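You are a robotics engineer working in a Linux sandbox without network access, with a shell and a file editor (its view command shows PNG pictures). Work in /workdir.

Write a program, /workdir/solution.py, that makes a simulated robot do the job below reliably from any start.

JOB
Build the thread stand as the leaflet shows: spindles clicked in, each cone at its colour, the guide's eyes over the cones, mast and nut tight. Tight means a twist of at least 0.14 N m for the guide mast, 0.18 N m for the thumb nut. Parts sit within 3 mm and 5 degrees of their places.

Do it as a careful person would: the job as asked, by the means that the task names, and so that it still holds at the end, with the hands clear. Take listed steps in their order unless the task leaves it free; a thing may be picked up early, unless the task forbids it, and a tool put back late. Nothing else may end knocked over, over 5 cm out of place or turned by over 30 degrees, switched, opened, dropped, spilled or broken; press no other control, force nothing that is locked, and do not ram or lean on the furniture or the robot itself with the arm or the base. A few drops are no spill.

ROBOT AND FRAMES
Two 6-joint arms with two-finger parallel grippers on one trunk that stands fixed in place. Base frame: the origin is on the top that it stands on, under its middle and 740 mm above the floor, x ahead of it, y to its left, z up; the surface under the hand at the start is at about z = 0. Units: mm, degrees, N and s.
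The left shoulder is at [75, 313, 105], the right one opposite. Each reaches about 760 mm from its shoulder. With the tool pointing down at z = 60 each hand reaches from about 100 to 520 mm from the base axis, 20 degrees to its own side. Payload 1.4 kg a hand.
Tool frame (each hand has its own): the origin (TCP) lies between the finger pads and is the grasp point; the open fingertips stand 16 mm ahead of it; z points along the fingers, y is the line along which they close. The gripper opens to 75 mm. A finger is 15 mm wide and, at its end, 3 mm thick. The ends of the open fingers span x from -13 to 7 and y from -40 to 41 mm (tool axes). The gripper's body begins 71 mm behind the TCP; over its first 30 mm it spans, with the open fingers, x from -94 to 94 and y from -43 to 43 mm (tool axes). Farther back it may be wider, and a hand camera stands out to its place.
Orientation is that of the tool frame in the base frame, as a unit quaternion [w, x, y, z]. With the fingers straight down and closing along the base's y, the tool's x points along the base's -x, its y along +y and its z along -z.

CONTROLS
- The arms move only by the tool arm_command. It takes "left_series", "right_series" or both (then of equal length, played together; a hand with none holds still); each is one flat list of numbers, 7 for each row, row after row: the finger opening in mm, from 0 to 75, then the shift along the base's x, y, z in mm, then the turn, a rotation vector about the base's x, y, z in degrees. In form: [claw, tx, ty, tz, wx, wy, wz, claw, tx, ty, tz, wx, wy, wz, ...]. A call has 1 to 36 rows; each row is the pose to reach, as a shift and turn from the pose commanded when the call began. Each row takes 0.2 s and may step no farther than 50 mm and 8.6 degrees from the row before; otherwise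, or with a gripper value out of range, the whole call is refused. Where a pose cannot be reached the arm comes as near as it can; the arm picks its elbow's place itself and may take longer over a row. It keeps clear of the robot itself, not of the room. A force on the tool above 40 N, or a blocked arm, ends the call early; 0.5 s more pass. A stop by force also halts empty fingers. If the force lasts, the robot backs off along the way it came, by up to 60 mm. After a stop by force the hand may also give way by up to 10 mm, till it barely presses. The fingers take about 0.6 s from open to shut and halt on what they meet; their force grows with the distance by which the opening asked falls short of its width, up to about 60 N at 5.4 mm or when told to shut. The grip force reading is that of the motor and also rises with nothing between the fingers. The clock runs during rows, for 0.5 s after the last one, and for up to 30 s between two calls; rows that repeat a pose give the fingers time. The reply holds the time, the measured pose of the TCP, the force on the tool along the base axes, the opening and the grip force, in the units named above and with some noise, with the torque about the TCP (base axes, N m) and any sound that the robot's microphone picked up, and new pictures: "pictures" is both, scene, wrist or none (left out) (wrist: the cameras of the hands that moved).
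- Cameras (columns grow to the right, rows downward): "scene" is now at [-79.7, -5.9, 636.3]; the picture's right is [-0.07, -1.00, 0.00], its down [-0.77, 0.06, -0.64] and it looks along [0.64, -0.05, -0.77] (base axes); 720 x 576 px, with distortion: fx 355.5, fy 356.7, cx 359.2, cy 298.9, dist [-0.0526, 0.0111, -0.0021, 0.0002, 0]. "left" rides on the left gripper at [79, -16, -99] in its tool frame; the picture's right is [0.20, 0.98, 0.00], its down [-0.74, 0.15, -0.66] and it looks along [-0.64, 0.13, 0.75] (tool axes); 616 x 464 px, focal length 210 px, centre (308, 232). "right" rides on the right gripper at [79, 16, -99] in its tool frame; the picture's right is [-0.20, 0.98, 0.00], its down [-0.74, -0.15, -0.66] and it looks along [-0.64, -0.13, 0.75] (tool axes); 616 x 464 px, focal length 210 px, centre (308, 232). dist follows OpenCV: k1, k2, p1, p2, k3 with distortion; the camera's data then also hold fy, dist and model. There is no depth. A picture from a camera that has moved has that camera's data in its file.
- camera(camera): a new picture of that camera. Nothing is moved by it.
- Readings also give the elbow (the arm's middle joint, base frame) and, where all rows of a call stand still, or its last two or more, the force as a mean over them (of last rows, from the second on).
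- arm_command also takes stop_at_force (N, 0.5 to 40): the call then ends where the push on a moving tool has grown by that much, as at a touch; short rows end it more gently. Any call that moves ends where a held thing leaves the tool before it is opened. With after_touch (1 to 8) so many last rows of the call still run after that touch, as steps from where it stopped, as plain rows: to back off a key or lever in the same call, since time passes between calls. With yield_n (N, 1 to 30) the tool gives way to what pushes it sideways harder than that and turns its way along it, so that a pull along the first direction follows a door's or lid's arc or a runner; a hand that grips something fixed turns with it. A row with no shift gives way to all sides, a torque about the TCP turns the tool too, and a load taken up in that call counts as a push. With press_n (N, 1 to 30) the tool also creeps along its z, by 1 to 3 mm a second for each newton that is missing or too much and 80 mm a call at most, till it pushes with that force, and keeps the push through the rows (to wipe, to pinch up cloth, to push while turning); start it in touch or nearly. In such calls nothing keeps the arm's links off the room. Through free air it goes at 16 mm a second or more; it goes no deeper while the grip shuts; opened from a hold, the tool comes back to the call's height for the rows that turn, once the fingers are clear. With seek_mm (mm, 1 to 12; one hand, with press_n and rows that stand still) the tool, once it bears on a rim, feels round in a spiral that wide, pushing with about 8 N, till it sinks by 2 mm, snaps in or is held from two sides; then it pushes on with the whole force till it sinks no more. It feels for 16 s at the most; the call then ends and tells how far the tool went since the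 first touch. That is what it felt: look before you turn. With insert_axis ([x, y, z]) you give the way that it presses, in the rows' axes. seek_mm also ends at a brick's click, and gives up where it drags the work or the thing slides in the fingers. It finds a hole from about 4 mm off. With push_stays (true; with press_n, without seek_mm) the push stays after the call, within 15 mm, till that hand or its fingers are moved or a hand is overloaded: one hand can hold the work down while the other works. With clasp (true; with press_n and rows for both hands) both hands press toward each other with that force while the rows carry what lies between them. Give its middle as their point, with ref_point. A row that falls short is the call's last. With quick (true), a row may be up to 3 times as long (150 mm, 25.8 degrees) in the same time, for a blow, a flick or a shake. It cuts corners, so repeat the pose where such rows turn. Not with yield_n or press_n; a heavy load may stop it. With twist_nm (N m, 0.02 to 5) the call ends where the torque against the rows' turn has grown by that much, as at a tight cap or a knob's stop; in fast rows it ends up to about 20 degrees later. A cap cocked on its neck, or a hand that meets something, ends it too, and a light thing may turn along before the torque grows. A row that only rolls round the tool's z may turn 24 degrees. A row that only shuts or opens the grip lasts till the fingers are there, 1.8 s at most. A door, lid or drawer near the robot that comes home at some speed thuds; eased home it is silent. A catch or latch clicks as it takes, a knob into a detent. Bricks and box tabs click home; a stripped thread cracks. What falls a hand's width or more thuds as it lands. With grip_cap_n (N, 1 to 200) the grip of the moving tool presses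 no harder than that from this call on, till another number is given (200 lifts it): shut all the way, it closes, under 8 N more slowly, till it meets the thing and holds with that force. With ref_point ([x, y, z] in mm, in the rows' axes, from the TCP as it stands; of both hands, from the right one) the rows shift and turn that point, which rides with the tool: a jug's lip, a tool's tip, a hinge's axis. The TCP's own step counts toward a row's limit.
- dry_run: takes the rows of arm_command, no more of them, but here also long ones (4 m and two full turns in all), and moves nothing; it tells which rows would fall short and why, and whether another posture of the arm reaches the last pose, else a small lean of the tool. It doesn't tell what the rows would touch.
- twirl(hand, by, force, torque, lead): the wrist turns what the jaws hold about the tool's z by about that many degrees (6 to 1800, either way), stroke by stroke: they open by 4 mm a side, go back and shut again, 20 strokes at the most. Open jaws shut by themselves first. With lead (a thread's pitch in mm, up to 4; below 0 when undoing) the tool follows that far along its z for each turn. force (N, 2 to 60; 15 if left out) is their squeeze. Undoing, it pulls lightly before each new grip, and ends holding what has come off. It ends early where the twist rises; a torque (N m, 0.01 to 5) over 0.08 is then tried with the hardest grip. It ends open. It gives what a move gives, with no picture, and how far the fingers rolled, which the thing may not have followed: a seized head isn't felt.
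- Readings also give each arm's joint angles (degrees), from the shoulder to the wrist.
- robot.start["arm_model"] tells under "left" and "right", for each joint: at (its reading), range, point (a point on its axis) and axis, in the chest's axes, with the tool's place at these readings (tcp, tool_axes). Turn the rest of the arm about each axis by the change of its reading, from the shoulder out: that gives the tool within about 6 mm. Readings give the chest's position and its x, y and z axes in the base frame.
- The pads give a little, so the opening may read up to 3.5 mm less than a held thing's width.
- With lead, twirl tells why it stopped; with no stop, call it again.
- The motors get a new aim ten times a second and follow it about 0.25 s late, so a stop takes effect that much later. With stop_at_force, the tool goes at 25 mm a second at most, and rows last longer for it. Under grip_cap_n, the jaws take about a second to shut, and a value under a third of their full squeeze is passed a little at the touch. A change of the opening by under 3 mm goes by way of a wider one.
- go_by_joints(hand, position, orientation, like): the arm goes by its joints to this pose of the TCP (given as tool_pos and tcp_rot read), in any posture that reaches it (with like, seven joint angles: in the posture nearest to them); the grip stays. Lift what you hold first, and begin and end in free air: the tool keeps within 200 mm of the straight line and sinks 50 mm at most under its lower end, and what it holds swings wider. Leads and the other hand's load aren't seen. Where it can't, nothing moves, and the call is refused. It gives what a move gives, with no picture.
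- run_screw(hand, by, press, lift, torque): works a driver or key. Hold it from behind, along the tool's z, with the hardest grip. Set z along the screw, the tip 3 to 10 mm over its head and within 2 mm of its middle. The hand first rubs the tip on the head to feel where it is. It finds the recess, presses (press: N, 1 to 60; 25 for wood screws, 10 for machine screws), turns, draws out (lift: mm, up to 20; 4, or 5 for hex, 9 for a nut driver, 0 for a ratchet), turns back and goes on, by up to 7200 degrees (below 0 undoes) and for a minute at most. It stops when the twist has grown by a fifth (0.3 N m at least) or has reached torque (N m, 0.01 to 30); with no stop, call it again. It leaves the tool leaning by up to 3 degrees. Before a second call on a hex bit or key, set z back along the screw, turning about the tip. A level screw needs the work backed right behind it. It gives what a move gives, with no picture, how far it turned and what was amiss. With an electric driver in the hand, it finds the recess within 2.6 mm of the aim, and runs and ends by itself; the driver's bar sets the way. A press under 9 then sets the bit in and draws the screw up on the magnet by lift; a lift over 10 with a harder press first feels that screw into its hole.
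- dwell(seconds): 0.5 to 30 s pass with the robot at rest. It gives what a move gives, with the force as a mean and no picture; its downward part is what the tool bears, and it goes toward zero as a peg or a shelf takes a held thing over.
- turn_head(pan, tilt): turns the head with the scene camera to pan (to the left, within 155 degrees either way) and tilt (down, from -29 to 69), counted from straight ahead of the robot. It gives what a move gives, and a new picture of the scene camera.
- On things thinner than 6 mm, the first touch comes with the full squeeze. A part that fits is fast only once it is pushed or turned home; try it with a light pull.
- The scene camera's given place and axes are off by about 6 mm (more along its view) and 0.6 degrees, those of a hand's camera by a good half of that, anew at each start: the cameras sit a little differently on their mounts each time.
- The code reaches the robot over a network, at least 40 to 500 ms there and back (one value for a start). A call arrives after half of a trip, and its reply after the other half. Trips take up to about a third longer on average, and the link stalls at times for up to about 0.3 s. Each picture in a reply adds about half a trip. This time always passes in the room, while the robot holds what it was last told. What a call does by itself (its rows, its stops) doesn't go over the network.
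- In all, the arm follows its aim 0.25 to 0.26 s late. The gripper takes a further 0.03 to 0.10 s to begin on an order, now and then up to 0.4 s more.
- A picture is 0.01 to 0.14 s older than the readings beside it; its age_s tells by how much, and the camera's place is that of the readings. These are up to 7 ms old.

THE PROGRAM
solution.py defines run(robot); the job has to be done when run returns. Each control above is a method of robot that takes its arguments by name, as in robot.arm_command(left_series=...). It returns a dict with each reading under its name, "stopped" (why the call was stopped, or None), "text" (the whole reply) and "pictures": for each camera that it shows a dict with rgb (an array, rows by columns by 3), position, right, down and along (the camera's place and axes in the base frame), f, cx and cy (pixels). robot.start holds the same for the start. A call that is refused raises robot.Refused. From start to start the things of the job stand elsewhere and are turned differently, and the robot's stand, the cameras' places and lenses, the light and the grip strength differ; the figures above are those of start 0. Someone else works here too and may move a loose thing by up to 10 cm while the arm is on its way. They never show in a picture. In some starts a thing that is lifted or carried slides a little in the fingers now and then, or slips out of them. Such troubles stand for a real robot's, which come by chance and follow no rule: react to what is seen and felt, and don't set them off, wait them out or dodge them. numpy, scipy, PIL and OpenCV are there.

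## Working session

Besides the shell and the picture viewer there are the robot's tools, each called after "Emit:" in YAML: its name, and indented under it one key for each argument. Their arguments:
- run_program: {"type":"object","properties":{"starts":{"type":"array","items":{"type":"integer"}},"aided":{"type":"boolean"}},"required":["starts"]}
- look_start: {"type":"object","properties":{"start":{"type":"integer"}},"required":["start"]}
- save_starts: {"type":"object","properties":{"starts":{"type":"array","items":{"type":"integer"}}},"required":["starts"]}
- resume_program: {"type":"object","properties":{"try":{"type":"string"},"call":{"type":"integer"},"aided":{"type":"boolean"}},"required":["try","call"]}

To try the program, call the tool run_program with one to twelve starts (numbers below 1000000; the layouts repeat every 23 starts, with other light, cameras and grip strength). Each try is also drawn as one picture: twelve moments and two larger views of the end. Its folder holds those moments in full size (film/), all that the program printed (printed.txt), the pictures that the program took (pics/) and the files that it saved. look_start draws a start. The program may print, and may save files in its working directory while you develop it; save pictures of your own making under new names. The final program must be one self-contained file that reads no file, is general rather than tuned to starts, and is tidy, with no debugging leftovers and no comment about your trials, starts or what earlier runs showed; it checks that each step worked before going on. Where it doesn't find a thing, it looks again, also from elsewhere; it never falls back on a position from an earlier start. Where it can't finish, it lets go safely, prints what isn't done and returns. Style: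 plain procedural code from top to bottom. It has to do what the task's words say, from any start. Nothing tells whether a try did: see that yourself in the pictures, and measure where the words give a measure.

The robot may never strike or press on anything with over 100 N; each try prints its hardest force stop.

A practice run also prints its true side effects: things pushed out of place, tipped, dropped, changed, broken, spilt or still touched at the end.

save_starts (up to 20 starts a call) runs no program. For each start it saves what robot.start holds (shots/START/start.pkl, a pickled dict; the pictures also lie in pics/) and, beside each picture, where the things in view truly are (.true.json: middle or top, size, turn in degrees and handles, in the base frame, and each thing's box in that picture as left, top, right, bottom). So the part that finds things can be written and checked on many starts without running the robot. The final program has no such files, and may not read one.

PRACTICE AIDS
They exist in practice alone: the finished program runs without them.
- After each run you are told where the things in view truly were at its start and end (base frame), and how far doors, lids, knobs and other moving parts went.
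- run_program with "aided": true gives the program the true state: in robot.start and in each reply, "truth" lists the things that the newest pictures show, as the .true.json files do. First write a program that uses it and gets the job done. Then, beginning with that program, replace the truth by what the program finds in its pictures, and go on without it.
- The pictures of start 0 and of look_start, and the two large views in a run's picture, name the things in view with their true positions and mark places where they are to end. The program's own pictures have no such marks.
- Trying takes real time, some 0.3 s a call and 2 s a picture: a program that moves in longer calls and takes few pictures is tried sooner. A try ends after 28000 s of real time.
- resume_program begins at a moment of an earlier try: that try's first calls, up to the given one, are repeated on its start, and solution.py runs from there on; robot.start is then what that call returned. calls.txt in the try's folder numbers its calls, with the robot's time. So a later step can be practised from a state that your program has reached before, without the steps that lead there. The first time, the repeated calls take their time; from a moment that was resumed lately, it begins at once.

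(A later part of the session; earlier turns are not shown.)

Emit:
run_program:
  starts: [47,48,49,53,54,59,63,65,68,55,52,58]

```text
start 47: the program ran to its end; ended at 2265 s after 949 calls; force stops 0; side effects: none; picture: runs/017_start47/film.png
truly, at the start (base frame, mm): felt pad middle [174.0, -6.0, 5.0], turned -160.0 degrees; cone adapter middle [168.0, 142.0, 17.0], turned -6.0 degrees; red overlock cone middle [394.0, -170.0, 53.0], turned -63.0 degrees; felt pad middle [205.0, 389.0, 5.0], turned -35.0 degrees; cone adapter middle [310.0, 436.0, 17.0], turned -168.0 degrees; blue overlock cone middle [435.0, -262.0, 53.0], turned -4.0 degrees; felt pad middle [436.0, 554.0, 5.0], turned 137.0 degrees; cone adapter middle [150.0, 263.0, 17.0], turned -107.0 degrees; yellow overlock cone middle [421.0, -375.0, 53.0], turned 49.0 degrees; felt pad middle [406.0, 247.0, 5.0], turned 49.0 degrees; cone adapter middle [514.0, 466.0, 17.0], turned 117.0 degrees; green overlock cone middle [475.0, -181.0, 53.0], turned -87.0 degrees; thread guide middle [166.0, -151.0, 8.0], turned -165.0 degrees; spindle middle [505.0, 367.0, 62.0], turned -63.0 degrees; spindle middle [525.0, 327.0, 62.0], turned -63.0 degrees; spindle middle [545.0, 288.0, 62.0], turned -63.0 degrees
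truly, at the end (base frame, mm): felt pad middle [174.0, -6.0, 5.0], turned -160.0 degrees; cone adapter middle [168.0, 142.0, 17.0], turned -6.0 degrees; red overlock cone middle [394.0, -170.0, 53.0], turned -63.0 degrees; felt pad middle [205.0, 389.0, 5.0], turned -35.0 degrees; cone adapter middle [310.0, 436.0, 17.0], turned -168.0 degrees; blue overlock cone middle [435.0, -262.0, 53.0], turned -4.0 degrees; felt pad middle [436.0, 554.0, 5.0], turned 137.0 degrees; cone adapter middle [150.0, 263.0, 17.0], turned -107.0 degrees; yellow overlock cone middle [421.0, -375.0, 53.0], turned 49.0 degrees; felt pad middle [406.0, 247.0, 5.0], turned 49.0 degrees; cone adapter middle [514.0, 466.0, 17.0], turned 117.0 degrees; green overlock cone middle [475.0, -181.0, 53.0], turned -87.0 degrees; thread guide middle [166.0, -151.0, 8.0], turned -165.0 degrees; spindle middle [267.0, 255.0, 6.0], turned -126.0 degrees; spindle middle [410.0, 106.0, 59.0], turned -120.0 degrees; spindle middle [544.0, 288.0, 62.0], turned -62.0 degrees
Trying again, as the mast does not get tight.
Trying again, as the mast does not get tight.
Trying again, as the spindle does not click in.
Trying again, as the spindle did not stay as it was set down.
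Trying again, as the spindle is not where it was.
Trying again, as the spindle is not where it was.
Trying again, as the spindle is not where it was.
Trying again, as the spindle is not where it was.
Trying again, as the spindle is not where it was.
Trying again, as the spindle is not where it was.
Traceback (most recent call last):
  File "solution.py", line 1924, in run
    try: _run(_Logged(robot))
         ~~~~^^^^^^^^^^^^^^^^
  File "solution.py", line 1871, in run
    install(kind, seat, fasten)
    ~~~~~~~^^^^^^^^^^^^^^^^^^^^
  File "solution.py", line 1843, in install
    raise Trouble(f"the {kind} could not be put in its place")
<run_path>.Trouble: the spindle could not be put in its place

calls 950 cpu 67 real 2986

start 48: the program ran to its end; ended at 760 s after 287 calls; force stops 0; side effects: none; picture: runs/017_start48/film.png
truly, at the start (base frame, mm): felt pad middle [462.0, 187.0, 5.0], turned 173.0 degrees; cone adapter middle [280.0, 459.0, 17.0], turned 159.0 degrees; red overlock cone middle [478.0, -203.0, 53.0], turned -64.0 degrees; felt pad middle [220.0, 568.0, 5.0], turned 63.0 degrees; cone adapter middle [138.0, 239.0, 17.0], turned -142.0 degrees; blue overlock cone middle [343.0, -410.0, 53.0], turned 88.0 degrees; felt pad middle [224.0, 278.0, 5.0], turned 6.0 degrees; cone adapter middle [277.0, 348.0, 17.0], turned 103.0 degrees; yellow overlock cone middle [625.0, -269.0, 53.0], turned -153.0 degrees; felt pad middle [534.0, 447.0, 5.0], turned -164.0 degrees; cone adapter middle [171.0, 449.0, 17.0], turned -111.0 degrees; green overlock cone middle [489.0, -16.0, 53.0], turned -95.0 degrees; thread guide middle [210.0, -104.0, 8.0], turned -76.0 degrees; spindle middle [402.0, 428.0, 62.0], turned -77.0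 degrees; spindle middle [412.0, 385.0, 62.0], turned -77.0 degrees; spindle middle [424.0, 340.0, 62.0], turned -78.0 degrees
truly, at the end (base frame, mm): felt pad middle [462.0, 187.0, 5.0], turned 173.0 degrees; cone adapter middle [280.0, 459.0, 17.0], turned 159.0 degrees; red overlock cone middle [478.0, -203.0, 53.0], turned -64.0 degrees; felt pad middle [220.0, 568.0, 5.0], turned 63.0 degrees; cone adapter middle [138.0, 239.0, 17.0], turned -142.0 degrees; blue overlock cone middle [343.0, -410.0, 53.0], turned 88.0 degrees; felt pad middle [224.0, 278.0, 5.0], turned 6.0 degrees; cone adapter middle [277.0, 348.0, 17.0], turned 103.0 degrees; yellow overlock cone middle [625.0, -269.0, 53.0], turned -153.0 degrees; felt pad middle [534.0, 447.0, 5.0], turned -164.0 degrees; cone adapter middle [171.0, 449.0, 17.0], turned -111.0 degrees; green overlock cone middle [489.0, -16.0, 53.0], turned -95.0 degrees; thread guide middle [210.0, -104.0, 8.0], turned -76.0 degrees; spindle middle [402.0, 428.0, 62.0], turned -77.0 degrees; spindle middle [412.0, 385.0, 62.0], turned -77.0 degrees; spindle middle [424.0, 340.0, 62.0], turned -78.0 degrees
Trying again, as the spindle is not where it was.
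Trying again, as the spindle is not where it was.
Trying again, as the spindle is not where it was.
Trying again, as the fingers missed the spindle.
Trying again, as the spindle is not where it was.
Trying again, as the spindle is not where it was.
Traceback (most recent call last):
  File "solution.py", line 1924, in run
    try: _run(_Logged(robot))
         ~~~~^^^^^^^^^^^^^^^^
  File "solution.py", line 1871, in run
    install(kind, seat, fasten)
    ~~~~~~~^^^^^^^^^^^^^^^^^^^^
  File "solution.py", line 1843, in install
    raise Trouble(f"the {kind} could not be put in its place")
<run_path>.Trouble: the spindle could not be put in its place

calls 288 cpu 31 real 1046

start 49: the program ran to its end; ended at 3154 s after 1693 calls; force stops 0; side effects: none; picture: runs/017_start49/film.png
truly, at the start (base frame, mm): felt pad middle [382.0, 272.0, 5.0], turned 51.0 degrees; cone adapter middle [488.0, 552.0, 17.0], turned -120.0 degrees; red overlock cone middle [456.0, -178.0, 53.0], turned -129.0 degrees; felt pad middle [160.0, 287.0, 5.0], turned -96.0 degrees; cone adapter middle [227.0, 415.0, 17.0], turned 115.0 degrees; blue overlock cone middle [455.0, -323.0, 53.0], turned 116.0 degrees; felt pad middle [531.0, 40.0, 5.0], turned 65.0 degrees; cone adapter middle [355.0, 498.0, 17.0], turned -164.0 degrees; yellow overlock cone middle [351.0, -428.0, 53.0], turned -73.0 degrees; felt pad middle [628.0, 315.0, 5.0], turned 78.0 degrees; cone adapter middle [359.0, 427.0, 17.0], turned 177.0 degrees; green overlock cone middle [548.0, -100.0, 53.0], turned -26.0 degrees; thread guide middle [263.0, -187.0, 8.0], turned -82.0 degrees; spindle middle [492.0, 391.0, 62.0], turned -85.0 degrees; spindle middle [496.0, 347.0, 62.0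], turned -85.0 degrees; spindle middle [500.0, 303.0, 62.0], turned -85.0 degrees
truly, at the end (base frame, mm): felt pad middle [411.0, 106.0, 22.0], turned -55.0 degrees; red overlock cone middle [409.0, 107.0, 80.0], turned -158.0 degrees; felt pad middle [298.0, 107.0, 22.0], turned -66.0 degrees; blue overlock cone middle [409.0, -8.0, 80.0], turned -170.0 degrees; felt pad middle [410.0, -5.0, 22.0], turned 81.0 degrees; yellow overlock cone middle [297.0, 105.0, 80.0], turned -43.0 degrees; felt pad middle [298.0, -6.0, 22.0], turned 138.0 degrees; green overlock cone middle [297.0, -7.0, 80.0], turned -11.0 degrees; thread guide middle [355.0, 50.0, 190.0], turned -91.0 degrees; guide mast middle [354.0, 50.0, 113.0], turned -46.0 degrees; thumb nut middle [354.0, 50.0, 210.0], turned -158.0 degrees
Trying again, as the mast does not get tight.
Trying again, as the nut does not get tight.
Trying again, as the nut is not where it was.
calls 1694 cpu 112 real 6823

start 53: the program ran to its end; ended at 5809 s after 2781 calls; force stops 0; side effects: ts mast is still touched; picture: runs/017_start53/film.png
truly, at the start (base frame, mm): cone adapter middle [307.0, 301.0, 17.0], turned -91.0 degrees; red overlock cone middle [444.0, -342.0, 53.0], turned -24.0 degrees; felt pad middle [172.0, 303.0, 5.0], turned 62.0 degrees; cone adapter middle [333.0, 223.0, 17.0], turned 115.0 degrees; blue overlock cone middle [429.0, -443.0, 53.0], turned -116.0 degrees; felt pad middle [181.0, 33.0, 5.0], turned -2.0 degrees; cone adapter middle [444.0, 439.0, 17.0], turned -175.0 degrees; yellow overlock cone middle [518.0, -484.0, 53.0], turned 60.0 degrees; felt pad middle [547.0, 34.0, 5.0], turned -44.0 degrees; cone adapter middle [570.0, 304.0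, 17.0], turned -35.0 degrees; green overlock cone middle [475.0, -225.0, 53.0], turned 142.0 degrees; thread guide middle [308.0, -288.0, 8.0], turned -100.0 degrees; spindle middle [447.0, 234.0, 62.0], turned -89.0 degrees; spindle middle [447.0, 190.0, 62.0], turned -89.0 degrees; spindle middle [448.0, 146.0, 62.0], turned -89.0 degrees; spindle middle [449.0, 102.0, 62.0], turned -89.0 degrees
truly, at the end (base frame, mm): felt pad middle [206.0, 418.0, 5.0], turned 3.0 degrees; cone adapter middle [307.0, 301.0, 17.0], turned -91.0 degrees; red overlock cone middle [444.0, -342.0, 53.0], turned -24.0 degrees; felt pad middle [172.0, 303.0, 5.0], turned 62.0 degrees; cone adapter middle [333.0, 223.0, 17.0], turned 115.0 degrees; blue overlock cone middle [429.0, -443.0, 53.0], turned -116.0 degrees; felt pad middle [181.0, 33.0, 5.0], turned -2.0 degrees; cone adapter middle [444.0, 439.0, 17.0], turned -175.0 degrees; yellow overlock cone middle [518.0, -484.0, 53.0], turned 60.0 degrees; felt pad middle [547.0, 34.0, 5.0], turned -44.0 degrees; cone adapter middle [570.0, 304.0, 17.0], turned -35.0 degrees; green overlock cone middle [475.0, -225.0, 53.0], turned 142.0 degrees; thread guide middle [308.0, -288.0, 8.0], turned -100.0 degrees; spindle middle [447.0, 234.0, 62.0], turned -89.0 degrees; spindle middle [447.0, 190.0, 62.0], turned -89.0 degrees; spindle middle [448.0, 146.0, 62.0], turned -89.0 degrees
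Trying again, as the mast does not get tight.
Trying again, as the mast does not get tight.
Trying again, as the mast does not get tight.
Trying again, as the mast does not get tight.
Trying again, as the mast does not get tight.
Trying again, as the mast does not get tight.
Traceback (most recent call last):
  File "solution.py", line 1924, in run
    try: _run(_Logged(robot))
         ~~~~^^^^^^^^^^^^^^^^
  File "solution.py", line 1871, in run
    install(kind, seat, fasten)
    ~~~~~~~^^^^^^^^^^^^^^^^^^^^
  File "solution.py", line 1843, in install
    raise Trouble(f"the {kind} could not be put in its place")
<run_path>.Trouble: the mast could not be put in its place

calls 2782 cpu 107 real 7597

start 54: the program ran to its end; ended at 1449 s after 681 calls; force stops 0; side effects: none; picture: runs/017_start54/film.png
truly, at the start (base frame, mm): felt pad middle [157.0, 200.0, 5.0], turned -58.0 degrees; cone adapter middle [263.0, 303.0, 17.0], turned 144.0 degrees; red overlock cone middle [470.0, -321.0, 53.0], turned -69.0 degrees; felt pad middle [615.0, 334.0, 5.0], turned -86.0 degrees; cone adapter middle [375.0, 403.0, 17.0], turned 146.0 degrees; blue overlock cone middle [428.0, -446.0, 53.0], turned 86.0 degrees; felt pad middle [523.0, 228.0, 5.0], turned 100.0 degrees; cone adapter middle [510.0, 411.0, 17.0], turned -154.0 degrees; yellow overlock cone middle [597.0, -312.0, 53.0], turned -76.0 degrees; felt pad middle [179.0, 81.0, 5.0], turned 87.0 degrees; cone adapter middle [340.0, 293.0, 17.0], turned -85.0 degrees; green overlock cone middle [519.0, -222.0, 53.0], turned -110.0 degrees; thread guide middle [319.0, -285.0, 8.0], turned -118.0 degrees; spindle middle [432.0, 265.0, 62.0], turned -87.0 degrees; spindle middle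 [439.0, 216.0, 62.0], turned -87.0 degrees; spindle middle [442.0, 172.0, 62.0], turned -87.0 degrees
truly, at the end (base frame, mm): felt pad middle [157.0, 200.0, 5.0], turned -58.0 degrees; cone adapter middle [263.0, 303.0, 17.0], turned 144.0 degrees; red overlock cone middle [470.0, -321.0, 53.0], turned -69.0 degrees; felt pad middle [615.0, 334.0, 5.0], turned -86.0 degrees; blue overlock cone middle [428.0, -446.0, 53.0], turned 86.0 degrees; felt pad middle [523.0, 228.0, 5.0], turned 100.0 degrees; yellow overlock cone middle [597.0, -312.0, 53.0], turned -76.0 degrees; felt pad middle [179.0, 81.0, 5.0], turned 87.0 degrees; cone adapter middle [340.0, 293.0, 17.0], turned -85.0 degrees; green overlock cone middle [519.0, -222.0, 53.0], turned -110.0 degrees; thread guide middle [319.0, -285.0, 8.0], turned -118.0 degrees; spindle middle [353.0, 133.0, 6.0], turned -119.0 degrees; spindle middle [357.0, 6.0, 79.0], turned -172.0 degrees; spindle middle [318.0, -3.0, 79.0], turned -158.0 degrees; spindle middle [410.0, -106.0, 59.0], turned -73.0 degrees; guide mast middle [354.0, -50.0, 113.0], turned 154.0 degrees
Trying again, as the mast does not get tight.
Trying again, as the spindle has shifted in the fingers.
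Trying again, as the spindle did not stay as it was set down.
Trying again, as the spindle is not where it was.
Trying again, as the spindle is not where it was.
Trying again, as the spindle is not where it was.
Trying again, as the spindle is not where it was.
Traceback (most recent call last):
  File "solution.py", line 1924, in run
    try: _run(_Logged(robot))
         ~~~~^^^^^^^^^^^^^^^^
  File "solution.py", line 1871, in run
    install(kind, seat, fasten)
    ~~~~~~~^^^^^^^^^^^^^^^^^^^^
  File "solution.py", line 1843, in install
    raise Trouble(f"the {kind} could not be put in its place")
<run_path>.Trouble: the spindle could not be put in its place

calls 682 cpu 47 real 1939

start 59: the program ran to its end; ended at 1868 s after 1007 calls; force stops 0; side effects: none; picture: runs/017_start59/film.png
truly, at the start (base frame, mm): felt pad middle [450.0, 280.0, 5.0], turned 95.0 degrees; cone adapter middle [207.0, 759.0, 17.0], turned -46.0 degrees; red overlock cone middle [492.0, 8.0, 53.0], turned 65.0 degrees; felt pad middle [193.0, 610.0, 5.0], turned 73.0 degrees; cone adapter middle [95.0, 504.0, 17.0], turned -11.0 degrees; blue overlock cone middle [275.0, -50.0, 53.0], turned -90.0 degrees; felt pad middle [469.0, 362.0, 5.0], turned -1.0 degrees; cone adapter middle [182.0, 445.0, 17.0], turned 56.0 degrees; yellow overlock cone middle [310.0, -145.0, 53.0], turned -102.0 degrees; felt pad middle [287.0, 696.0, 5.0], turned -30.0 degrees; cone adapter middle [481.0, 553.0, 17.0], turned -16.0 degrees; green overlock cone middle [374.0, 81.0, 53.0], turned -117.0 degrees; thread guide middle [232.0, 90.0, 8.0], turned -99.0 degrees; spindle middle [401.0, 644.0, 62.0], turned -90.0 degrees; spindle middle [401.0, 600.0, 62.0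], turned -90.0 degrees; spindle middle [400.0, 556.0, 62.0], turned -90.0 degrees
truly, at the end (base frame, mm): felt pad middle [310.0, 244.0, 22.0], turned -160.0 degrees; cone adapter middle [310.0, 356.0, 44.0], turned -122.0 degrees; red overlock cone middle [492.0, 8.0, 53.0], turned 65.0 degrees; felt pad middle [199.0, 357.0, 22.0], turned 68.0 degrees; cone adapter middle [95.0, 504.0, 17.0], turned -11.0 degrees; blue overlock cone middle [275.0, -50.0, 53.0], turned -90.0 degrees; felt pad middle [198.0, 244.0, 22.0], turned -46.0 degrees; cone adapter middle [198.0, 357.0, 44.0], turned 86.0 degrees; yellow overlock cone middle [310.0, -145.0, 53.0], turned -102.0 degrees; felt pad middle [310.0, 356.0, 22.0], turned -90.0 degrees; cone adapter middle [310.0, 243.0, 44.0], turned -106.0 degrees; green overlock cone middle [374.0, 81.0, 53.0], turned -117.0 degrees; thread guide middle [232.0, 90.0, 8.0], turned -99.0 degrees; spindle middle [198.0, 244.0, 59.0], turned -121.0 degrees; spindle middle [310.0, 244.0, 59.0], turned -162.0 degrees; spindle middle [198.0, 356.0, 59.0], turned -175.0 degrees
Trying again, as the mast does not get tight.
Trying again, as the adapter is not where it was.
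Trying again, as the adapter is not where it was.
Trying again, as no adapter is to be found.
Traceback (most recent call last):
  File "solution.py", line 1924, in run
    try: _run(_Logged(robot))
         ~~~~^^^^^^^^^^^^^^^^
  File "solution.py", line 1871, in run
    install(kind, seat, fasten)
    ~~~~~~~^^^^^^^^^^^^^^^^^^^^
  File "solution.py", line 1835, in install
    hand, name = fetch(kind, seat)
                 ~~~~~^^^^^^^^^^^^
  File "solution.py", line 1781, in fetch
    raise Trouble(f"no {kind} is to be found")
<run_path>.Trouble: no adapter is to be found

calls 1008 cpu 74 real 2714

start 63: the program ran to its end; ended at 1464 s after 695 calls; force stops 0; side effects: none; picture: runs/017_start63/film.png
truly, at the start (base frame, mm): felt pad middle [243.0, 357.0, 5.0], turned 126.0 degrees; cone adapter middle [331.0, 476.0, 17.0], turned -145.0 degrees; red overlock cone middle [603.0, -165.0, 53.0], turned 161.0 degrees; cone adapter middle [208.0, 581.0, 17.0], turned 170.0 degrees; blue overlock cone middle [447.0, -129.0, 53.0], turned 105.0 degrees; felt pad middle [527.0, 100.0, 5.0], turned -19.0 degrees; cone adapter middle [318.0, 603.0, 17.0], turned -56.0 degrees; yellow overlock cone middle [543.0, -260.0, 53.0], turned -83.0 degrees; felt pad middle [541.0, 191.0, 5.0], turned -124.0 degrees; cone adapter middle [401.0, 466.0, 17.0], turned -6.0 degrees; green overlock cone middle [544.0, -11.0, 53.0], turned 43.0 degrees; thread guide middle [304.0, -96.0, 8.0], turned -97.0 degrees; spindle middle [475.0, 478.0, 62.0], turned -92.0 degrees; spindle middle [473.0, 434.0, 62.0], turned -92.0 degrees; spindle middle [472.0, 390.0, 62.0], turned -92.0 degrees; spindle middle [470.0, 346.0, 62.0], turned -92.0 degrees
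truly, at the end (base frame, mm): felt pad middle [410.0, 44.0, 22.0], turned 50.0 degrees; red overlock cone middle [409.0, 155.0, 80.0], turned 146.0 degrees; felt pad middle [298.0, 44.0, 22.0], turned -99.0 degrees; blue overlock cone middle [412.0, 43.0, 80.0], turned 149.0 degrees; felt pad middle [298.0, 156.0, 22.0], turned 11.0 degrees; yellow overlock cone middle [298.0, 156.0, 80.0], turned -52.0 degrees; felt pad middle [410.0, 155.0, 22.0], turned 176.0 degrees; green overlock cone middle [297.0, 42.0, 80.0], turned 71.0 degrees; thread guide middle [354.0, 100.0, 190.0], turned -90.0 degrees; guide mast middle [354.0, 100.0, 113.0], turned 171.0 degrees; thumb nut middle [388.0, -285.0, 12.0], turned 131.0 degrees; thread stand base middle [354.0, 100.0, 15.0], turned -90.0 degrees; bias tape reel middle [744.0, -390.0, 10.0], turned -98.0 degrees; thread spool middle [714.0, -480.0, 25.0], turned -100.0 degrees
Trying again, as the left arm was stopped: stopped in row 25 (left hand): the held thing left the tool; the commanded pose is now the measured one.
Trying again, as the left arm was stopped: stopped in row 15 (left hand): the held thing left the tool; the commanded pose is now the measured one.
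Trying again, as the right arm was stopped: stopped in row 10 (right hand): the held thing left the tool; the commanded pose is now the measured one.
Trying again, as the nut is not where it was.
Trying again, as the nut has shifted in the fingers.
Trying again, as the right arm was stopped: stopped in row 8 (right hand): the held thing left the tool; the commanded pose is now the measured one.
Trying again, as the nut is not where it was.
Trying again, as the nut is not where it was.
Traceback (most recent call last):
  File "solution.py", line 1924, in run
    try: _run(_Logged(robot))
         ~~~~^^^^^^^^^^^^^^^^
  File "solution.py", line 1871, in run
    install(kind, seat, fasten)
    ~~~~~~~^^^^^^^^^^^^^^^^^^^^
  File "solution.py", line 1843, in install
    raise Trouble(f"the {kind} could not be put in its place")
<run_path>.Trouble: the nut could not be put in its place

calls 696 cpu 79 real 2061

start 65: the program ran to its end; ended at 2152 s after 1176 calls; force stops 0; side effects: none; picture: runs/017_start65/film.png
truly, at the start (base frame, mm): felt pad middle [463.0, 312.0, 5.0], turned -92.0 degrees; cone adapter middle [158.0, 316.0, 17.0], turned 35.0 degrees; red overlock cone middle [404.0, -139.0, 53.0], turned -107.0 degrees; felt pad middle [519.0, 656.0, 5.0], turned -8.0 degrees; cone adapter middle [272.0, 387.0, 17.0], turned -59.0 degrees; blue overlock cone middle [316.0, -220.0, 53.0], turned 46.0 degrees; felt pad middle [281.0, 470.0, 5.0], turned 139.0 degrees; cone adapter middle [360.0, 472.0, 17.0], turned 100.0 degrees; yellow overlock cone middle [501.0, -251.0, 53.0], turned 152.0 degrees; felt pad middle [172.0, 420.0, 5.0], turned -115.0 degrees; cone adapter middle [509.0, 477.0, 17.0], turned -92.0 degrees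; green overlock cone middle [399.0, -43.0, 53.0], turned -110.0 degrees; thread guide middle [230.0, -16.0, 8.0], turned 34.0 degrees; spindle middle [429.0, 540.0, 62.0], turned -86.0 degrees; spindle middle [433.0, 496.0, 62.0], turned -86.0 degrees; spindle middle [436.0, 453.0, 62.0], turned -86.0 degrees
truly, at the end (base frame, mm): felt pad middle [248.0, 144.0, 22.0], turned -46.0 degrees; red overlock cone middle [358.0, 256.0, 80.0], turned -137.0 degrees; felt pad middle [247.0, 256.0, 22.0], turned -83.0 degrees; blue overlock cone middle [358.0, 143.0, 80.0], turned 107.0 degrees; felt pad middle [360.0, 255.0, 22.0], turned 113.0 degrees; yellow overlock cone middle [246.0, 257.0, 80.0], turned 166.0 degrees; felt pad middle [360.0, 144.0, 22.0], turned 140.0 degrees; green overlock cone middle [246.0, 145.0, 80.0], turned -80.0 degrees; thread guide middle [304.0, 199.0, 190.0], turned 90.0 degrees; guide mast middle [304.0, 200.0, 113.0], turned -128.0 degrees; thumb nut middle [304.0, 200.0, 210.0], turned 21.0 degrees
Trying again, as the spindle does not click in.
calls 1177 cpu 91 real 4341

start 68: the program ran to its end; ended at 6375 s after 3614 calls; force stops 0; side effects: ts knob is still touched; picture: runs/017_start68/film.png
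truly, at the start (base frame, mm): felt pad middle [150.0, 152.0, 5.0], turned -137.0 degrees; cone adapter middle [522.0, 213.0, 17.0], turned 5.0 degrees; red overlock cone middle [423.0, -118.0, 53.0], turned 116.0 degrees; felt pad middle [623.0, 372.0, 5.0], turned -11.0 degrees; cone adapter middle [318.0, 567.0, 17.0], turned 11.0 degrees; blue overlock cone middle [338.0, -311.0, 53.0], turned 121.0 degrees; felt pad middle [169.0, 250.0, 5.0], turned 29.0 degrees; cone adapter middle [379.0, 579.0, 17.0], turned 179.0 degrees; yellow overlock cone middle [436.0, -325.0, 53.0], turned 126.0 degrees; felt pad middle [291.0, 468.0, 5.0], turned -125.0 degrees; cone adapter middle [463.0, 663.0, 17.0], turned 29.0 degrees; green overlock cone middle [511.0, 7.0, 53.0], turned -152.0 degrees; thread guide middle [258.0, -76.0, 8.0], turned -102.0 degrees; spindle middle [464.0, 503.0, 62.0], turned -85.0 degrees; spindle middle [468.0, 459.0, 62.0], turned -85.0 degrees; spindle middle [472.0, 415.0, 62.0], turned -85.0 degrees
truly, at the end (base frame, mm): felt pad middle [410.0, 94.0, 22.0], turned -137.0 degrees; red overlock cone middle [409.0, 207.0, 80.0], turned 102.0 degrees; felt pad middle [298.0, 207.0, 22.0], turned -69.0 degrees; blue overlock cone middle [409.0, 93.0, 80.0], turned -165.0 degrees; felt pad middle [297.0, 95.0, 22.0], turned -90.0 degrees; yellow overlock cone middle [298.0, 206.0, 80.0], turned 155.0 degrees; felt pad middle [411.0, 205.0, 22.0], turned -155.0 degrees; green overlock cone middle [296.0, 93.0, 80.0], turned -122.0 degrees; thread guide middle [353.0, 149.0, 190.0], turned -90.0 degrees; guide mast middle [354.0, 150.0, 113.0], turned -127.0 degrees; thumb nut middle [354.0, 150.0, 210.0], turned -103.0 degrees;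 thread stand base middle [354.0, 150.0, 15.0], turned -91.0 degrees; spindle holder middle [467.0, 436.0, 10.0], turned -85.0 degrees; leaflet middle [707.0, 48.0, 133.0], turned -93.0 degrees
Trying again, as the mast does not get tight.
Trying again, as the mast does not get tight.
Trying again, as the mast does not get tight.
Trying again, as the nut does not get tight.
Trying again, as the nut is not between the fingers.
Trying again, as the nut does not get tight.
Trying again, as the nut does not get tight.
Trying again, as the nut is not between the fingers.
Trying again, as the nut does not get tight.
Traceback (most recent call last):
  File "solution.py", line 1924, in run
    try: _run(_Logged(robot))
         ~~~~^^^^^^^^^^^^^^^^
  File "solution.py", line 1871, in run
    install(kind, seat, fasten)
    ~~~~~~~^^^^^^^^^^^^^^^^^^^^
  File "solution.py", line 1843, in install
    raise Trouble(f"the {kind} could not be put in its place")
<run_path>.Trouble: the nut could not be put in its place

calls 3615 cpu 195 real 16030

start 55: the program ran to its end; ended at 1970 s after 985 calls; force stops 0; side effects: none; picture: runs/017_start55/film.png
truly, at the start (base frame, mm): felt pad middle [136.0, -2.0, 5.0], turned -9.0 degrees; cone adapter middle [504.0, 36.0, 17.0], turned 161.0 degrees; red overlock cone middle [438.0, -294.0, 53.0], turned -98.0 degrees; felt pad middle [150.0, 177.0, 5.0], turned 105.0 degrees; cone adapter middle [583.0, 329.0, 17.0], turned -153.0 degrees; blue overlock cone middle [373.0, -412.0, 53.0], turned -127.0 degrees; felt pad middle [572.0, 210.0, 5.0], turned -151.0 degrees; cone adapter middle [346.0, 319.0, 17.0], turned 104.0 degrees; yellow overlock cone middle [467.0, -431.0, 53.0], turned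 -33.0 degrees; felt pad middle [351.0, 427.0, 5.0], turned -33.0 degrees; cone adapter middle [372.0, 103.0, 17.0], turned 125.0 degrees; green overlock cone middle [524.0, -235.0, 53.0], turned 95.0 degrees; thread guide middle [265.0, -263.0, 8.0], turned -46.0 degrees; spindle middle [423.0, 311.0, 62.0], turned -65.0 degrees; spindle middle [442.0, 271.0, 62.0], turned -65.0 degrees; spindle middle [460.0, 231.0, 62.0], turned -65.0 degrees
truly, at the end (base frame, mm): felt pad middle [410.0, -106.0, 22.0], turned -9.0 degrees; red overlock cone middle [410.0, 6.0, 80.0], turned -113.0 degrees; felt pad middle [299.0, -106.0, 22.0], turned 45.0 degrees; blue overlock cone middle [409.0, -106.0, 80.0], turned -52.0 degrees; felt pad middle [298.0, 6.0, 22.0], turned -136.0 degrees; yellow overlock cone middle [297.0, 5.0, 80.0], turned -3.0 degrees; felt pad middle [411.0, 5.0, 22.0], turned -153.0 degrees; green overlock cone middle [296.0, -107.0, 80.0], turned 125.0 degrees; thread guide middle [354.0, -50.0, 190.0], turned 0.0 degrees; guide mast middle [354.0, -50.0, 113.0], turned -22.0 degrees; thumb nut middle [354.0, -50.0, 210.0], turned 123.0 degrees
calls 986 cpu 85 real 4062

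start 52: the program ran to its end; ended at 2082 s after 1134 calls; force stops 0; side effects: none; picture: runs/017_start52/film.png
truly, at the start (base frame, mm): felt pad middle [40.0, 130.0, 5.0], turned -5.0 degrees; cone adapter middle [272.0, 520.0, 17.0], turned 154.0 degrees; red overlock cone middle [369.0, -131.0, 53.0], turned -153.0 degrees; felt pad middle [160.0, 406.0, 5.0], turned -104.0 degrees; cone adapter middle [483.0, 496.0, 17.0], turned -13.0 degrees; blue overlock cone middle [315.0, -225.0, 53.0], turned -27.0 degrees; felt pad middle [293.0, 379.0, 5.0], turned 88.0 degrees; cone adapter middle [233.0, 457.0, 17.0], turned 157.0 degrees; yellow overlock cone middle [481.0, -221.0, 53.0], turned 137.0 degrees; felt pad middle [413.0, 251.0, 5.0], turned -109.0 degrees; cone adapter middle [260.0, 649.0, 17.0], turned -80.0 degrees; green overlock cone middle [395.0, -27.0, 53.0], turned -179.0 degrees; thread guide middle [147.0, -87.0, 8.0], turned -86.0 degrees; spindle middle [399.0, 483.0, 62.0], turned -99.0 degrees; spindle middle [387.0, 435.0, 62.0], turned -106.0 degrees; spindle middle [386.0, 396.0, 62.0], turned -99.0 degrees
truly, at the end (base frame, mm): felt pad middle [310.0, 94.0, 22.0], turned -20.0 degrees; red overlock cone middle [307.0, 206.0, 80.0], turned -169.0 degrees; felt pad middle [310.0, 206.0, 22.0], turned -89.0 degrees; blue overlock cone middle [311.0, 93.0, 80.0], turned 35.0 degrees; felt pad middle [198.0, 206.0, 22.0], turned 0.0 degrees; yellow overlock cone middle [197.0, 205.0, 80.0], turned 123.0 degrees; felt pad middle [198.0, 95.0, 22.0], turned -78.0 degrees; green overlock cone middle [196.0, 94.0, 80.0], turned -163.0 degrees; thread guide middle [254.0, 149.0, 190.0], turned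 -92.0 degrees; guide mast middle [254.0, 150.0, 113.0], turned 14.0 degrees; thumb nut middle [254.0, 150.0, 210.0], turned 98.0 degrees
Trying again, as the right arm was stopped: stopped in row 9 (right hand): the held thing left the tool; the commanded pose is now the measured one.
Trying again, as the right arm was stopped: stopped in row 11 (right hand): the held thing left the tool; the commanded pose is now the measured one.
Trying again, as the nut does not get tight.
Trying again, as the nut is not between the fingers.
Trying again, as the nut is not where it was.
Trying again, as the nut is not where it was.
calls 1135 cpu 99 real 5092

start 58: the program ran to its end; ended at 1748 s after 922 calls; force stops 0; side effects: none; picture: runs/017_start58/film.png
truly, at the start (base frame, mm): felt pad middle [257.0, 204.0, 5.0], turned 57.0 degrees; cone adapter middle [233.0, 286.0, 17.0], turned -164.0 degrees; red overlock cone middle [557.0, -239.0, 53.0], turned -77.0 degrees; felt pad middle [461.0, -9.0, 5.0], turned -18.0 degrees; cone adapter middle [340.0, 409.0, 17.0], turned -115.0 degrees; blue overlock cone middle [299.0, -472.0, 53.0], turned -97.0 degrees; felt pad middle [114.0, 20.0, 5.0], turned 38.0 degrees; cone adapter middle [352.0, 477.0, 17.0], turned 170.0 degrees; yellow overlock cone middle [468.0, -369.0, 53.0], turned 118.0 degrees; felt pad middle [90.0, 164.0, 5.0], turned -176.0 degrees; cone adapter middle [563.0, 348.0, 17.0], turned -26.0 degrees; green overlock cone middle [461.0, -206.0, 53.0], turned -169.0 degrees; thread guide middle [328.0, -225.0, 8.0], turned 96.0 degrees; spindle middle [443.0, 350.0, 62.0], turned -96.0 degrees; spindle middle [439.0, 306.0, 62.0], turned -96.0 degrees; spindle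 middle [434.0, 262.0, 62.0], turned -96.0 degrees
truly, at the end (base frame, mm): felt pad middle [360.0, -57.0, 22.0], turned 117.0 degrees; red overlock cone middle [359.0, 54.0, 80.0], turned -94.0 degrees; felt pad middle [249.0, 57.0, 22.0], turned 28.0 degrees; blue overlock cone middle [360.0, -56.0, 80.0], turned 7.0 degrees; felt pad middle [360.0, 56.0, 22.0], turned -37.0 degrees; yellow overlock cone middle [248.0, 55.0, 80.0], turned 148.0 degrees; felt pad middle [248.0, -56.0, 22.0], turned 122.0 degrees; green overlock cone middle [246.0, -57.0, 80.0], turned -140.0 degrees; thread guide middle [304.0, 0.0, 190.0], turned -180.0 degrees; guide mast middle [304.0, 0.0, 113.0], turned -30.0 degrees; thumb nut middle [304.0, 0.0, 210.0], turned -87.0 degrees
Trying again, as the fingers don't get to the spindle.
Trying again, as the pad is not where it was.
calls 923 cpu 90 real 3581
```

```bash
cd /workdir; for s in 47 53 55 58; do echo == $s; grep -E "twist|STOPPED|screw|TROUBLE|crack" runs/017_start$s/dbg.txt | cut -c1-150 | head -24; done
```

```text
== 47
[88] screw 4.13 113.77 -16.23
[140] STOPPED stopped in row 27 (right hand): the torque grew by the amount asked; the commanded pose is now the measured one
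[142]   twist 0.35 [-0.01  0.07  0.2 ] [-1.  -0.7  0.8] -0.40
[143]   twist 0.50 [0.02 0.06 0.25] [-1.4 -2.7 -0.1] -0.76
[144]   twist 0.65 [0.   0.1  0.25] [ 0.4 -1.8 -0.3] -1.34
[150] STOPPED stopped in row 9 (right hand): the torque grew by the amount asked; the commanded pose is now the measured one
[152]   twist 0.35 [-0.12  0.12  0.36] [3.6 1.6 1.7] -0.36
[153]   twist 0.50 [-0.06  0.06  0.31] [ 2.3  2.5 -0.3] -1.05
[154]   twist 0.65 [-0.06  0.    0.27] [2.2 2.2 0.8] -1.53
[160] STOPPED stopped in row 9 (right hand): the torque grew by the amount asked; the commanded pose is now the measured one
[162]   twist 0.35 [-0.07  0.05  0.24] [2.2 2.  1. ] -0.74
[163]   twist 0.50 [-0.01 -0.03  0.27] [1.9 1.6 1.8] -1.12
[164]   twist 0.65 [-0.11  0.13  0.28] [2.5 2.1 1. ] -1.73
[170] STOPPED stopped in row 15 (right hand): the torque grew by the amount asked; the commanded pose is now the measured one
[172]   twist 0.35 [-0.08  0.02  0.28] [0.7 1.  0.9] -0.47
[173]   twist 0.50 [-0.11 -0.04  0.25] [1.3 1.8 0.2] -1.10
[174]   twist 0.65 [-0.08 -0.08  0.27] [-0.5  1.   1. ] -1.85
[180] STOPPED stopped in row 16 (right hand): the torque grew by the amount asked; the commanded pose is now the measured one
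[182]   twist 0.35 [-0.09 -0.05  0.26] [1.6 1.8 1.2] -0.61
[183]   twist 0.50 [-0.08 -0.05  0.25] [2.3 2.3 1. ] -1.12
[184]   twist 0.65 [-0.1  -0.1   0.26] [1.  0.4 0. ] -1.93
[190] STOPPED stopped in row 9 (right hand): the torque grew by the amount asked; the commanded pose is now the measured one
[192]   twist 0.35 [-0.1   0.09  0.33] [3.1 1.  1.4] -0.38
[193]   twist 0.50 [-0.05  0.03  0.27] [1.7 2.2 0.5] -0.78
== 53
[72] screw 4.54 112.06 -31.94
[119] STOPPED stopped in row 23 (right hand): the torque grew by the amount asked; the commanded pose is now the measured one
[121]   twist 0.35 [ 0.04 -0.03  0.28] [-1.4 -2.  -1.3] -0.23
[122]   twist 0.50 [-0.02 -0.04  0.3 ] [-1.2 -0.5 -1.3] -0.70
[123]   twist 0.65 [-0.11 -0.01  0.31] [-0.4 -0.6 -1.4] -0.98
[129] STOPPED stopped in row 11 (right hand): the torque grew by the amount asked; the commanded pose is now the measured one
[131]   twist 0.35 [-0.05 -0.01  0.31] [2.4 1.3 1.5] -0.45
[132]   twist 0.50 [-0.05 -0.02  0.24] [1.1 0.  1.2] -0.83
[133]   twist 0.65 [-0.06  0.01  0.29] [1.4 1.  0.6] -1.12
[139] STOPPED stopped in row 11 (right hand): the torque grew by the amount asked; the commanded pose is now the measured one
[141]   twist 0.35 [-0.1   0.06  0.28] [2.5 0.1 1.6] -0.51
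[142]   twist 0.50 [-0.11  0.02  0.25] [1.7 0.9 1.5] -0.83
[143]   twist 0.65 [-0.1   0.01  0.29] [0.1 0.6 1.5] -1.15
[149] STOPPED stopped in row 18 (right hand): the torque grew by the amount asked; the commanded pose is now the measured one
[151]   twist 0.35 [-0.07  0.06  0.34] [1.1 0.4 1.3] -0.21
[152]   twist 0.50 [-0.09 -0.03  0.32] [ 1.6  0.4 -0.1] -0.87
[153]   twist 0.65 [-0.07 -0.02  0.26] [0.7 2.2 1.6] -1.65
[159] STOPPED stopped in row 18 (right hand): the torque grew by the amount asked; the commanded pose is now the measured one
[161]   twist 0.35 [-0.06  0.06  0.3 ] [1.8 1.1 0.2] -0.29
[162]   twist 0.50 [-0.1   0.    0.28] [0.4 1.6 0.5] -0.63
[163]   twist 0.65 [-0.06 -0.01  0.28] [1.2 1.1 1.4] -1.77
[169] STOPPED stopped in row 11 (right hand): the torque grew by the amount asked; the commanded pose is now the measured one
[171]   twist 0.35 [-0.1   0.    0.29] [ 2.1 -0.3  2. ] -0.36
[172]   twist 0.50 [-0.07 -0.02  0.29] [ 1.9 -0.3  1.6] -1.03
== 55
[81] screw 4.58 110.77 -29.23
[128] STOPPED stopped in row 26 (right hand): the torque grew by the amount asked; the commanded pose is now the measured one
[130]   twist 0.35 [0.03 0.03 0.22] [-1.6 -3.2 -0.2] -0.30
[131]   twist 0.50 [-0.02  0.08  0.25] [-1.  -1.7 -0.4] -0.64
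[132]   twist 0.65 [-0.04  0.06  0.28] [-1.4 -2.3  0.2] -0.95
[138] STOPPED stopped in row 16 (right hand): the torque grew by the amount asked; the commanded pose is now the measured one
[140]   twist 0.35 [-0.08  0.12  0.3 ] [1.6 0.8 1.5] -0.39
[141]   twist 0.50 [-0.09  0.11  0.34] [ 1.5 -0.3  2.2] -0.56
[142]   twist 0.65 [-0.13 -0.01  0.32] [-0.1  0.6  1.6] -1.18
[148] STOPPED stopped in row 17 (right hand): the torque grew by the amount asked; the commanded pose is now the measured one
[150]   twist 0.35 [-0.05  0.05  0.31] [1.1 0.2 2.8] -0.39
[151]   twist 0.50 [-0.1   0.01  0.37] [ 0.6 -0.1  0.7] -0.57
[152]   twist 0.65 [-0.07  0.01  0.32] [1.2 1.5 0.2] -1.47
[158] STOPPED stopped in row 17 (right hand): the torque grew by the amount asked; the commanded pose is now the measured one
[160]   twist 0.35 [-0.03  0.12  0.27] [ 1.1  0.8 -0.1] -0.25
[161]   twist 0.50 [-0.08  0.04  0.26] [1.5 0.8 0.6] -0.62
[162]   twist 0.65 [-0.14 -0.06  0.31] [0.9 1.9 0.7] -1.42
[168] STOPPED stopped in row 30 (right hand): the torque grew by the amount asked; the commanded pose is now the measured one
[170]   twist 0.35 [0.15 0.07 0.28] [-0.1 -3.3  0.1] -0.34
[171]   twist 0.50 [0.03 0.11 0.34] [ 0.5 -2.8  0.7] -0.55
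[172]   twist 0.65 [0.01 0.08 0.27] [-0.1 -1.6 -0.2] -0.67
[178] STOPPED stopped in row 10 (right hand): the torque grew by the amount asked; the commanded pose is now the measured one
[180]   twist 0.35 [-0.05  0.12  0.33] [2.1 0.2 1.3] -0.15
[181]   twist 0.50 [-0.09 -0.02  0.34] [1.3 0.2 1.6] -0.76
== 58
[85] screw 5.55 118.51 -19.49
[137] STOPPED stopped in row 6 (right hand): the torque grew by the amount asked; the commanded pose is now the measured one
[139]   twist 0.35 [-0.1   0.13  0.34] [1.7 1.4 0.7] -0.33
[140]   twist 0.50 [-0.14  0.12  0.37] [2.7 2.  1.3] -0.77
[141]   twist 0.65 [-0.06  0.05  0.36] [1.1 1.7 2.4] -1.18
[147] STOPPED stopped in row 7 (right hand): the torque grew by the amount asked; the commanded pose is now the measured one
[149]   twist 0.35 [-0.03  0.06  0.36] [0.8 1.6 1.4] -0.31
[150]   twist 0.50 [-0.11  0.07  0.35] [2.7 1.4 1.6] -0.82
[151]   twist 0.65 [-0.06  0.04  0.34] [0.5 1.3 1.1] -1.62
[157] STOPPED stopped in row 13 (right hand): the torque grew by the amount asked; the commanded pose is now the measured one
[159]   twist 0.35 [-0.06  0.17  0.4 ] [2.7 1.2 1.4] -0.28
[175] TROUBLE the fingers don't get to the spindle
[328] TROUBLE the pad is not where it was
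[692] screw 4.91 6.61 -107.39
[780] STOPPED stopped in row 23 (left hand): the torque grew by the amount asked; the commanded pose is now the measured one
[782]   twist 0.35 [ 0.05 -0.1   0.2 ] [-1.9  1.2  0.1] -0.28
[783]   twist 0.50 [0.04 0.06 0.24] [-1.8  0.2 -0.3] -0.69
[784]   twist 0.65 [0.04 0.07 0.2 ] [-1.2  2.1  0. ] -1.28
[790] STOPPED stopped in row 4 (left hand): the torque grew by the amount asked; the commanded pose is now the measured one
[792]   twist 0.35 [ 0.03 -0.01  0.29] [0.9 0.2 0.9] -0.42
[793]   twist 0.50 [ 0.02 -0.02  0.33] [ 0.8 -2.1  1.2] -0.92
[794]   twist 0.65 [-0.11 -0.02  0.21] [ 1.9  0.2 -0.5] -1.38
[800] STOPPED stopped in row 4 (left hand): the torque grew by the amount asked; the commanded pose is now the measured one
[802]   twist 0.35 [-0.06  0.    0.27] [ 1.5 -2.6  0.5] -0.48
```

```bash
cd /workdir; grep -nE "PLAN|TROUBLE|STOPPED.*left the|heard|SLID|find|glance \[.+\]|PLACED" runs/017_start63/dbg.txt | cut -c1-170 | tail -n +16
```

```text
19:[8] find pad 3 scene 0.13 [512. 843.   0.]
21:[10] find pad 3 scene 0.31 [ 563. -653.    0.]
23:[12] find pad 3 scene 0.31 [ 570. -651.    0.]
26:[15] find pad 3 left 0.16 [453. 836.   0.]
29:[18] find pad 3 left 0.66 [116. 412.   0.]
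55:[54]   glance ['yellow']
56:[54] find yellow scene 0.07 [ 589. -308.    0.]
57:[54] PLAN mast right 0.05 50.00 [ 361.   -337.82    0.01] [0. 0. 0.]
110:[136] PLACED mast True True [ 0.02 -0.01  0.12] 0.14 -0.00
113:[137] PLAN spindle 0 left 1.79 50.00 [473.37 344.58   8.8 ] [ 56.  56. -12.]
135:[160] TEXT heard: snap
138:[164] PLACED spindle 0 True True [0.04 0.02 0.  ] 0.12 -0.18
141:[165] PLAN spindle 1 left 2.41 20.00 [475.22 389.03   8.82] [ 56. -56. -12.]
164:[186] TEXT heard: snap
167:[191] PLACED spindle 1 True True [-0.    0.02  0.53] 0.08 -14.95
170:[192] PLAN spindle 2 left 0.71 40.00 [477.18 433.4    8.7 ] [-56.  56. -12.]
195:[215] TEXT heard: snap
198:[220] PLACED spindle 2 True True [ 0.   -0.01 -0.06] 0.13 -0.07
201:[221] PLAN spindle 3 left 1.18 50.00 [478.25 476.23   8.82] [-56. -56. -12.]
222:[240] TEXT heard: snap
225:[245] PLACED spindle 3 True True [ 0.02  0.03 -0.2 ] 0.04 -44.96
228:[246] PLAN pad 1 left 4.39 40.00 [542.4  188.85   0.  ] [56. 56.  0.]
251:[268] PLACED pad 1 True True [ 0.02 -0.21 -0.68] 0.89 30.18
254:[269] PLAN pad 2 left 7.05 20.00 [245.25 356.04  -0.05] [ 56. -56.   0.]
277:[291] PLACED pad 2 True True [ 0.41 -0.12 -0.78] 1.12 14.95
280:[292] PLAN pad 0 left 2.39 40.00 [528.59  97.81  -0.  ] [-56.  56.   0.]
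306:[318] PLACED pad 0 True True [-0.1  -0.63 -0.72] 0.87 29.47
309:[319] PLAN pad 3 left 7.07 -30.00 [114.29 412.5   -0.03] [-56. -56.   0.]
322:[333] STOPPED stopped in row 25 (left hand): the held thing left the tool; the commanded pose is now the measured one
323:[333] TEXT heard: thud
325:[334] TROUBLE the left arm was stopped: stopped in row 25 (left hand): the held thing left the tool; the commanded pose is now the measured one
329:[343] find pad 3 scene 0.83 [197. 460.   0.]
330:[343] PLAN pad 3 left 3.11 40.00 [196.57 459.01  -0.  ] [-56. -56.   0.]
340:[353] STOPPED stopped in row 15 (left hand): the held thing left the tool; the commanded pose is now the measured one
341:[353] TEXT heard: thud
343:[354] TROUBLE the left arm was stopped: stopped in row 15 (left hand): the held thing left the tool; the commanded pose is now the measured one
347:[362] find pad 3 scene 0.81 [281. 404.   0.]
348:[362] PLAN pad 3 left 2.84 40.00 [281.49 403.93  -0.  ] [-56. -56.   0.]
372:[385] PLACED pad 3 True True [ 0.21 -0.13 -0.8 ] 0.81 -14.87
375:[386] PLAN adapter 3 left 3.86 40.00 [321.9  603.53   0.03] [56. 56. 10.]
388:[401]   look left adapter 3:Y(0.75/0.63/0.7/1.1 SLID) plate:Y(0.96/0.73/0.4/0.4) pad 1:Y(0.96/0.78/0.8/0.5) spindle 0:Y(0.88/0.65/0.6/0.1)
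394:[405]   look left adapter 3:Y(0.72/0.70/0.8/1.9 SLID) plate:Y(0.96/0.79/0.4/0.7) pad 1:Y(0.97/0.79/0.8/0.8) spindle 0:Y(0.84/0.58/0.6/0.2)
399:[409] PLACED adapter 3 True True [0.28 0.27 0.14] 0.71 44.50
402:[410] PLAN adapter 0 left 6.60 20.00 [210.73 581.36   0.07] [ 56. -56.  10.]
427:[434] PLACED adapter 0 True True [0.04 0.53 0.29] 0.71 15.11
430:[435] PLAN adapter 2 left 1.50 40.00 [333.77 475.05   0.08] [-56.  56.  10.]
442:[449]   look left adapter 2:Y(0.70/0.70/0.7/1.5 SLID) plate:Y(1.00/0.79/0.4/0.4) pad 0:Y(0.95/0.82/0.8/0.9) spindle 2:Y(0.78/0.66/0.7/0.4)
454:[458] PLACED adapter 2 True True [-0.28  0.38 -0.07] 0.73 14.33
457:[459] PLAN adapter 1 left 2.70 40.00 [404.2  465.19   0.09] [-56. -56.  10.]
481:[482] PLACED adapter 1 True True [-0.51  0.47 -0.08] 0.40 -15.25
484:[483] PLAN red left 6.33 70.00 [ 604.4  -168.65   -0.04] [56. 56. 10.]
511:[509] PLACED red True True [-1.77 -0.19  0.89] 0.33 -14.91
514:[510] PLAN blue right 0.58 50.00 [ 447.47 -131.43    0.02] [ 56. -56.  10.]
546:[542] PLACED blue True True [ 1.24 -0.93 -1.33] 0.34 43.99
549:[543] PLAN yellow right 0.94 50.00 [ 542.98 -264.27    0.03] [-56.  56.  10.]
580:[574] PLACED yellow True True [-0.75 -0.19 -0.91] 0.34 29.79
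583:[575] PLAN green right 0.20 40.00 [545.38 -13.95   0.08] [-56. -56.  10.]
611:[602] PLACED green True True [ 0.49 -0.2   0.16] 1.05 29.31
614:[603] PLAN guide left 1.35 30.00 [304.32 -97.9    0.09] [  0.   0. 165.]
644:[634] PLACED guide True True [ 0.28 -0.47  0.59] 0.94 1.04
647:[635] PLAN nut right 1.31 40.00 [ 313.2  -267.04   -0.1 ] [  0.   0. 181.]
660:[649] STOPPED stopped in row 10 (right hand): the held thing left the tool; the commanded pose is now the measured one
661:[649] TEXT heard: thud
663:[650] TROUBLE the right arm was stopped: stopped in row 10 (right hand): the held thing left the tool; the commanded pose is now the measured one
667:[658] find nut scene 0.76 [ 305. -272.    0.]
668:[658] PLAN nut right 1.33 40.00 [ 306.05 -271.87    0.  ] [  0.   0. 181.]
671:[661] TROUBLE the nut is not where it was
675:[665] PLAN nut right 1.38 40.00 [ 306.04 -272.03    0.  ] [  0.   0. 181.]
683:[674] TROUBLE the nut has shifted in the fingers
686:[676] STOPPED stopped in row 8 (right hand): the held thing left the tool; the commanded pose is now the measured one
688:[677] TROUBLE the right arm was stopped: stopped in row 8 (right hand): the held thing left the tool; the commanded pose is now the measured one
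692:[685] find nut scene 0.71 [ 379. -283.    0.]
693:[685] PLAN nut right 1.14 40.00 [ 379.48 -282.01   -0.  ] [  0.   0. 181.]
696:[688] TROUBLE the nut is not where it was
700:[692] PLAN nut right 1.27 40.00 [ 379.46 -281.99   -0.  ] [  0.   0. 181.]
702:[695]   look right nut:N(0.38/0.32/1.0/1.7 SLID)
703:[695] TROUBLE the nut is not where it was
```

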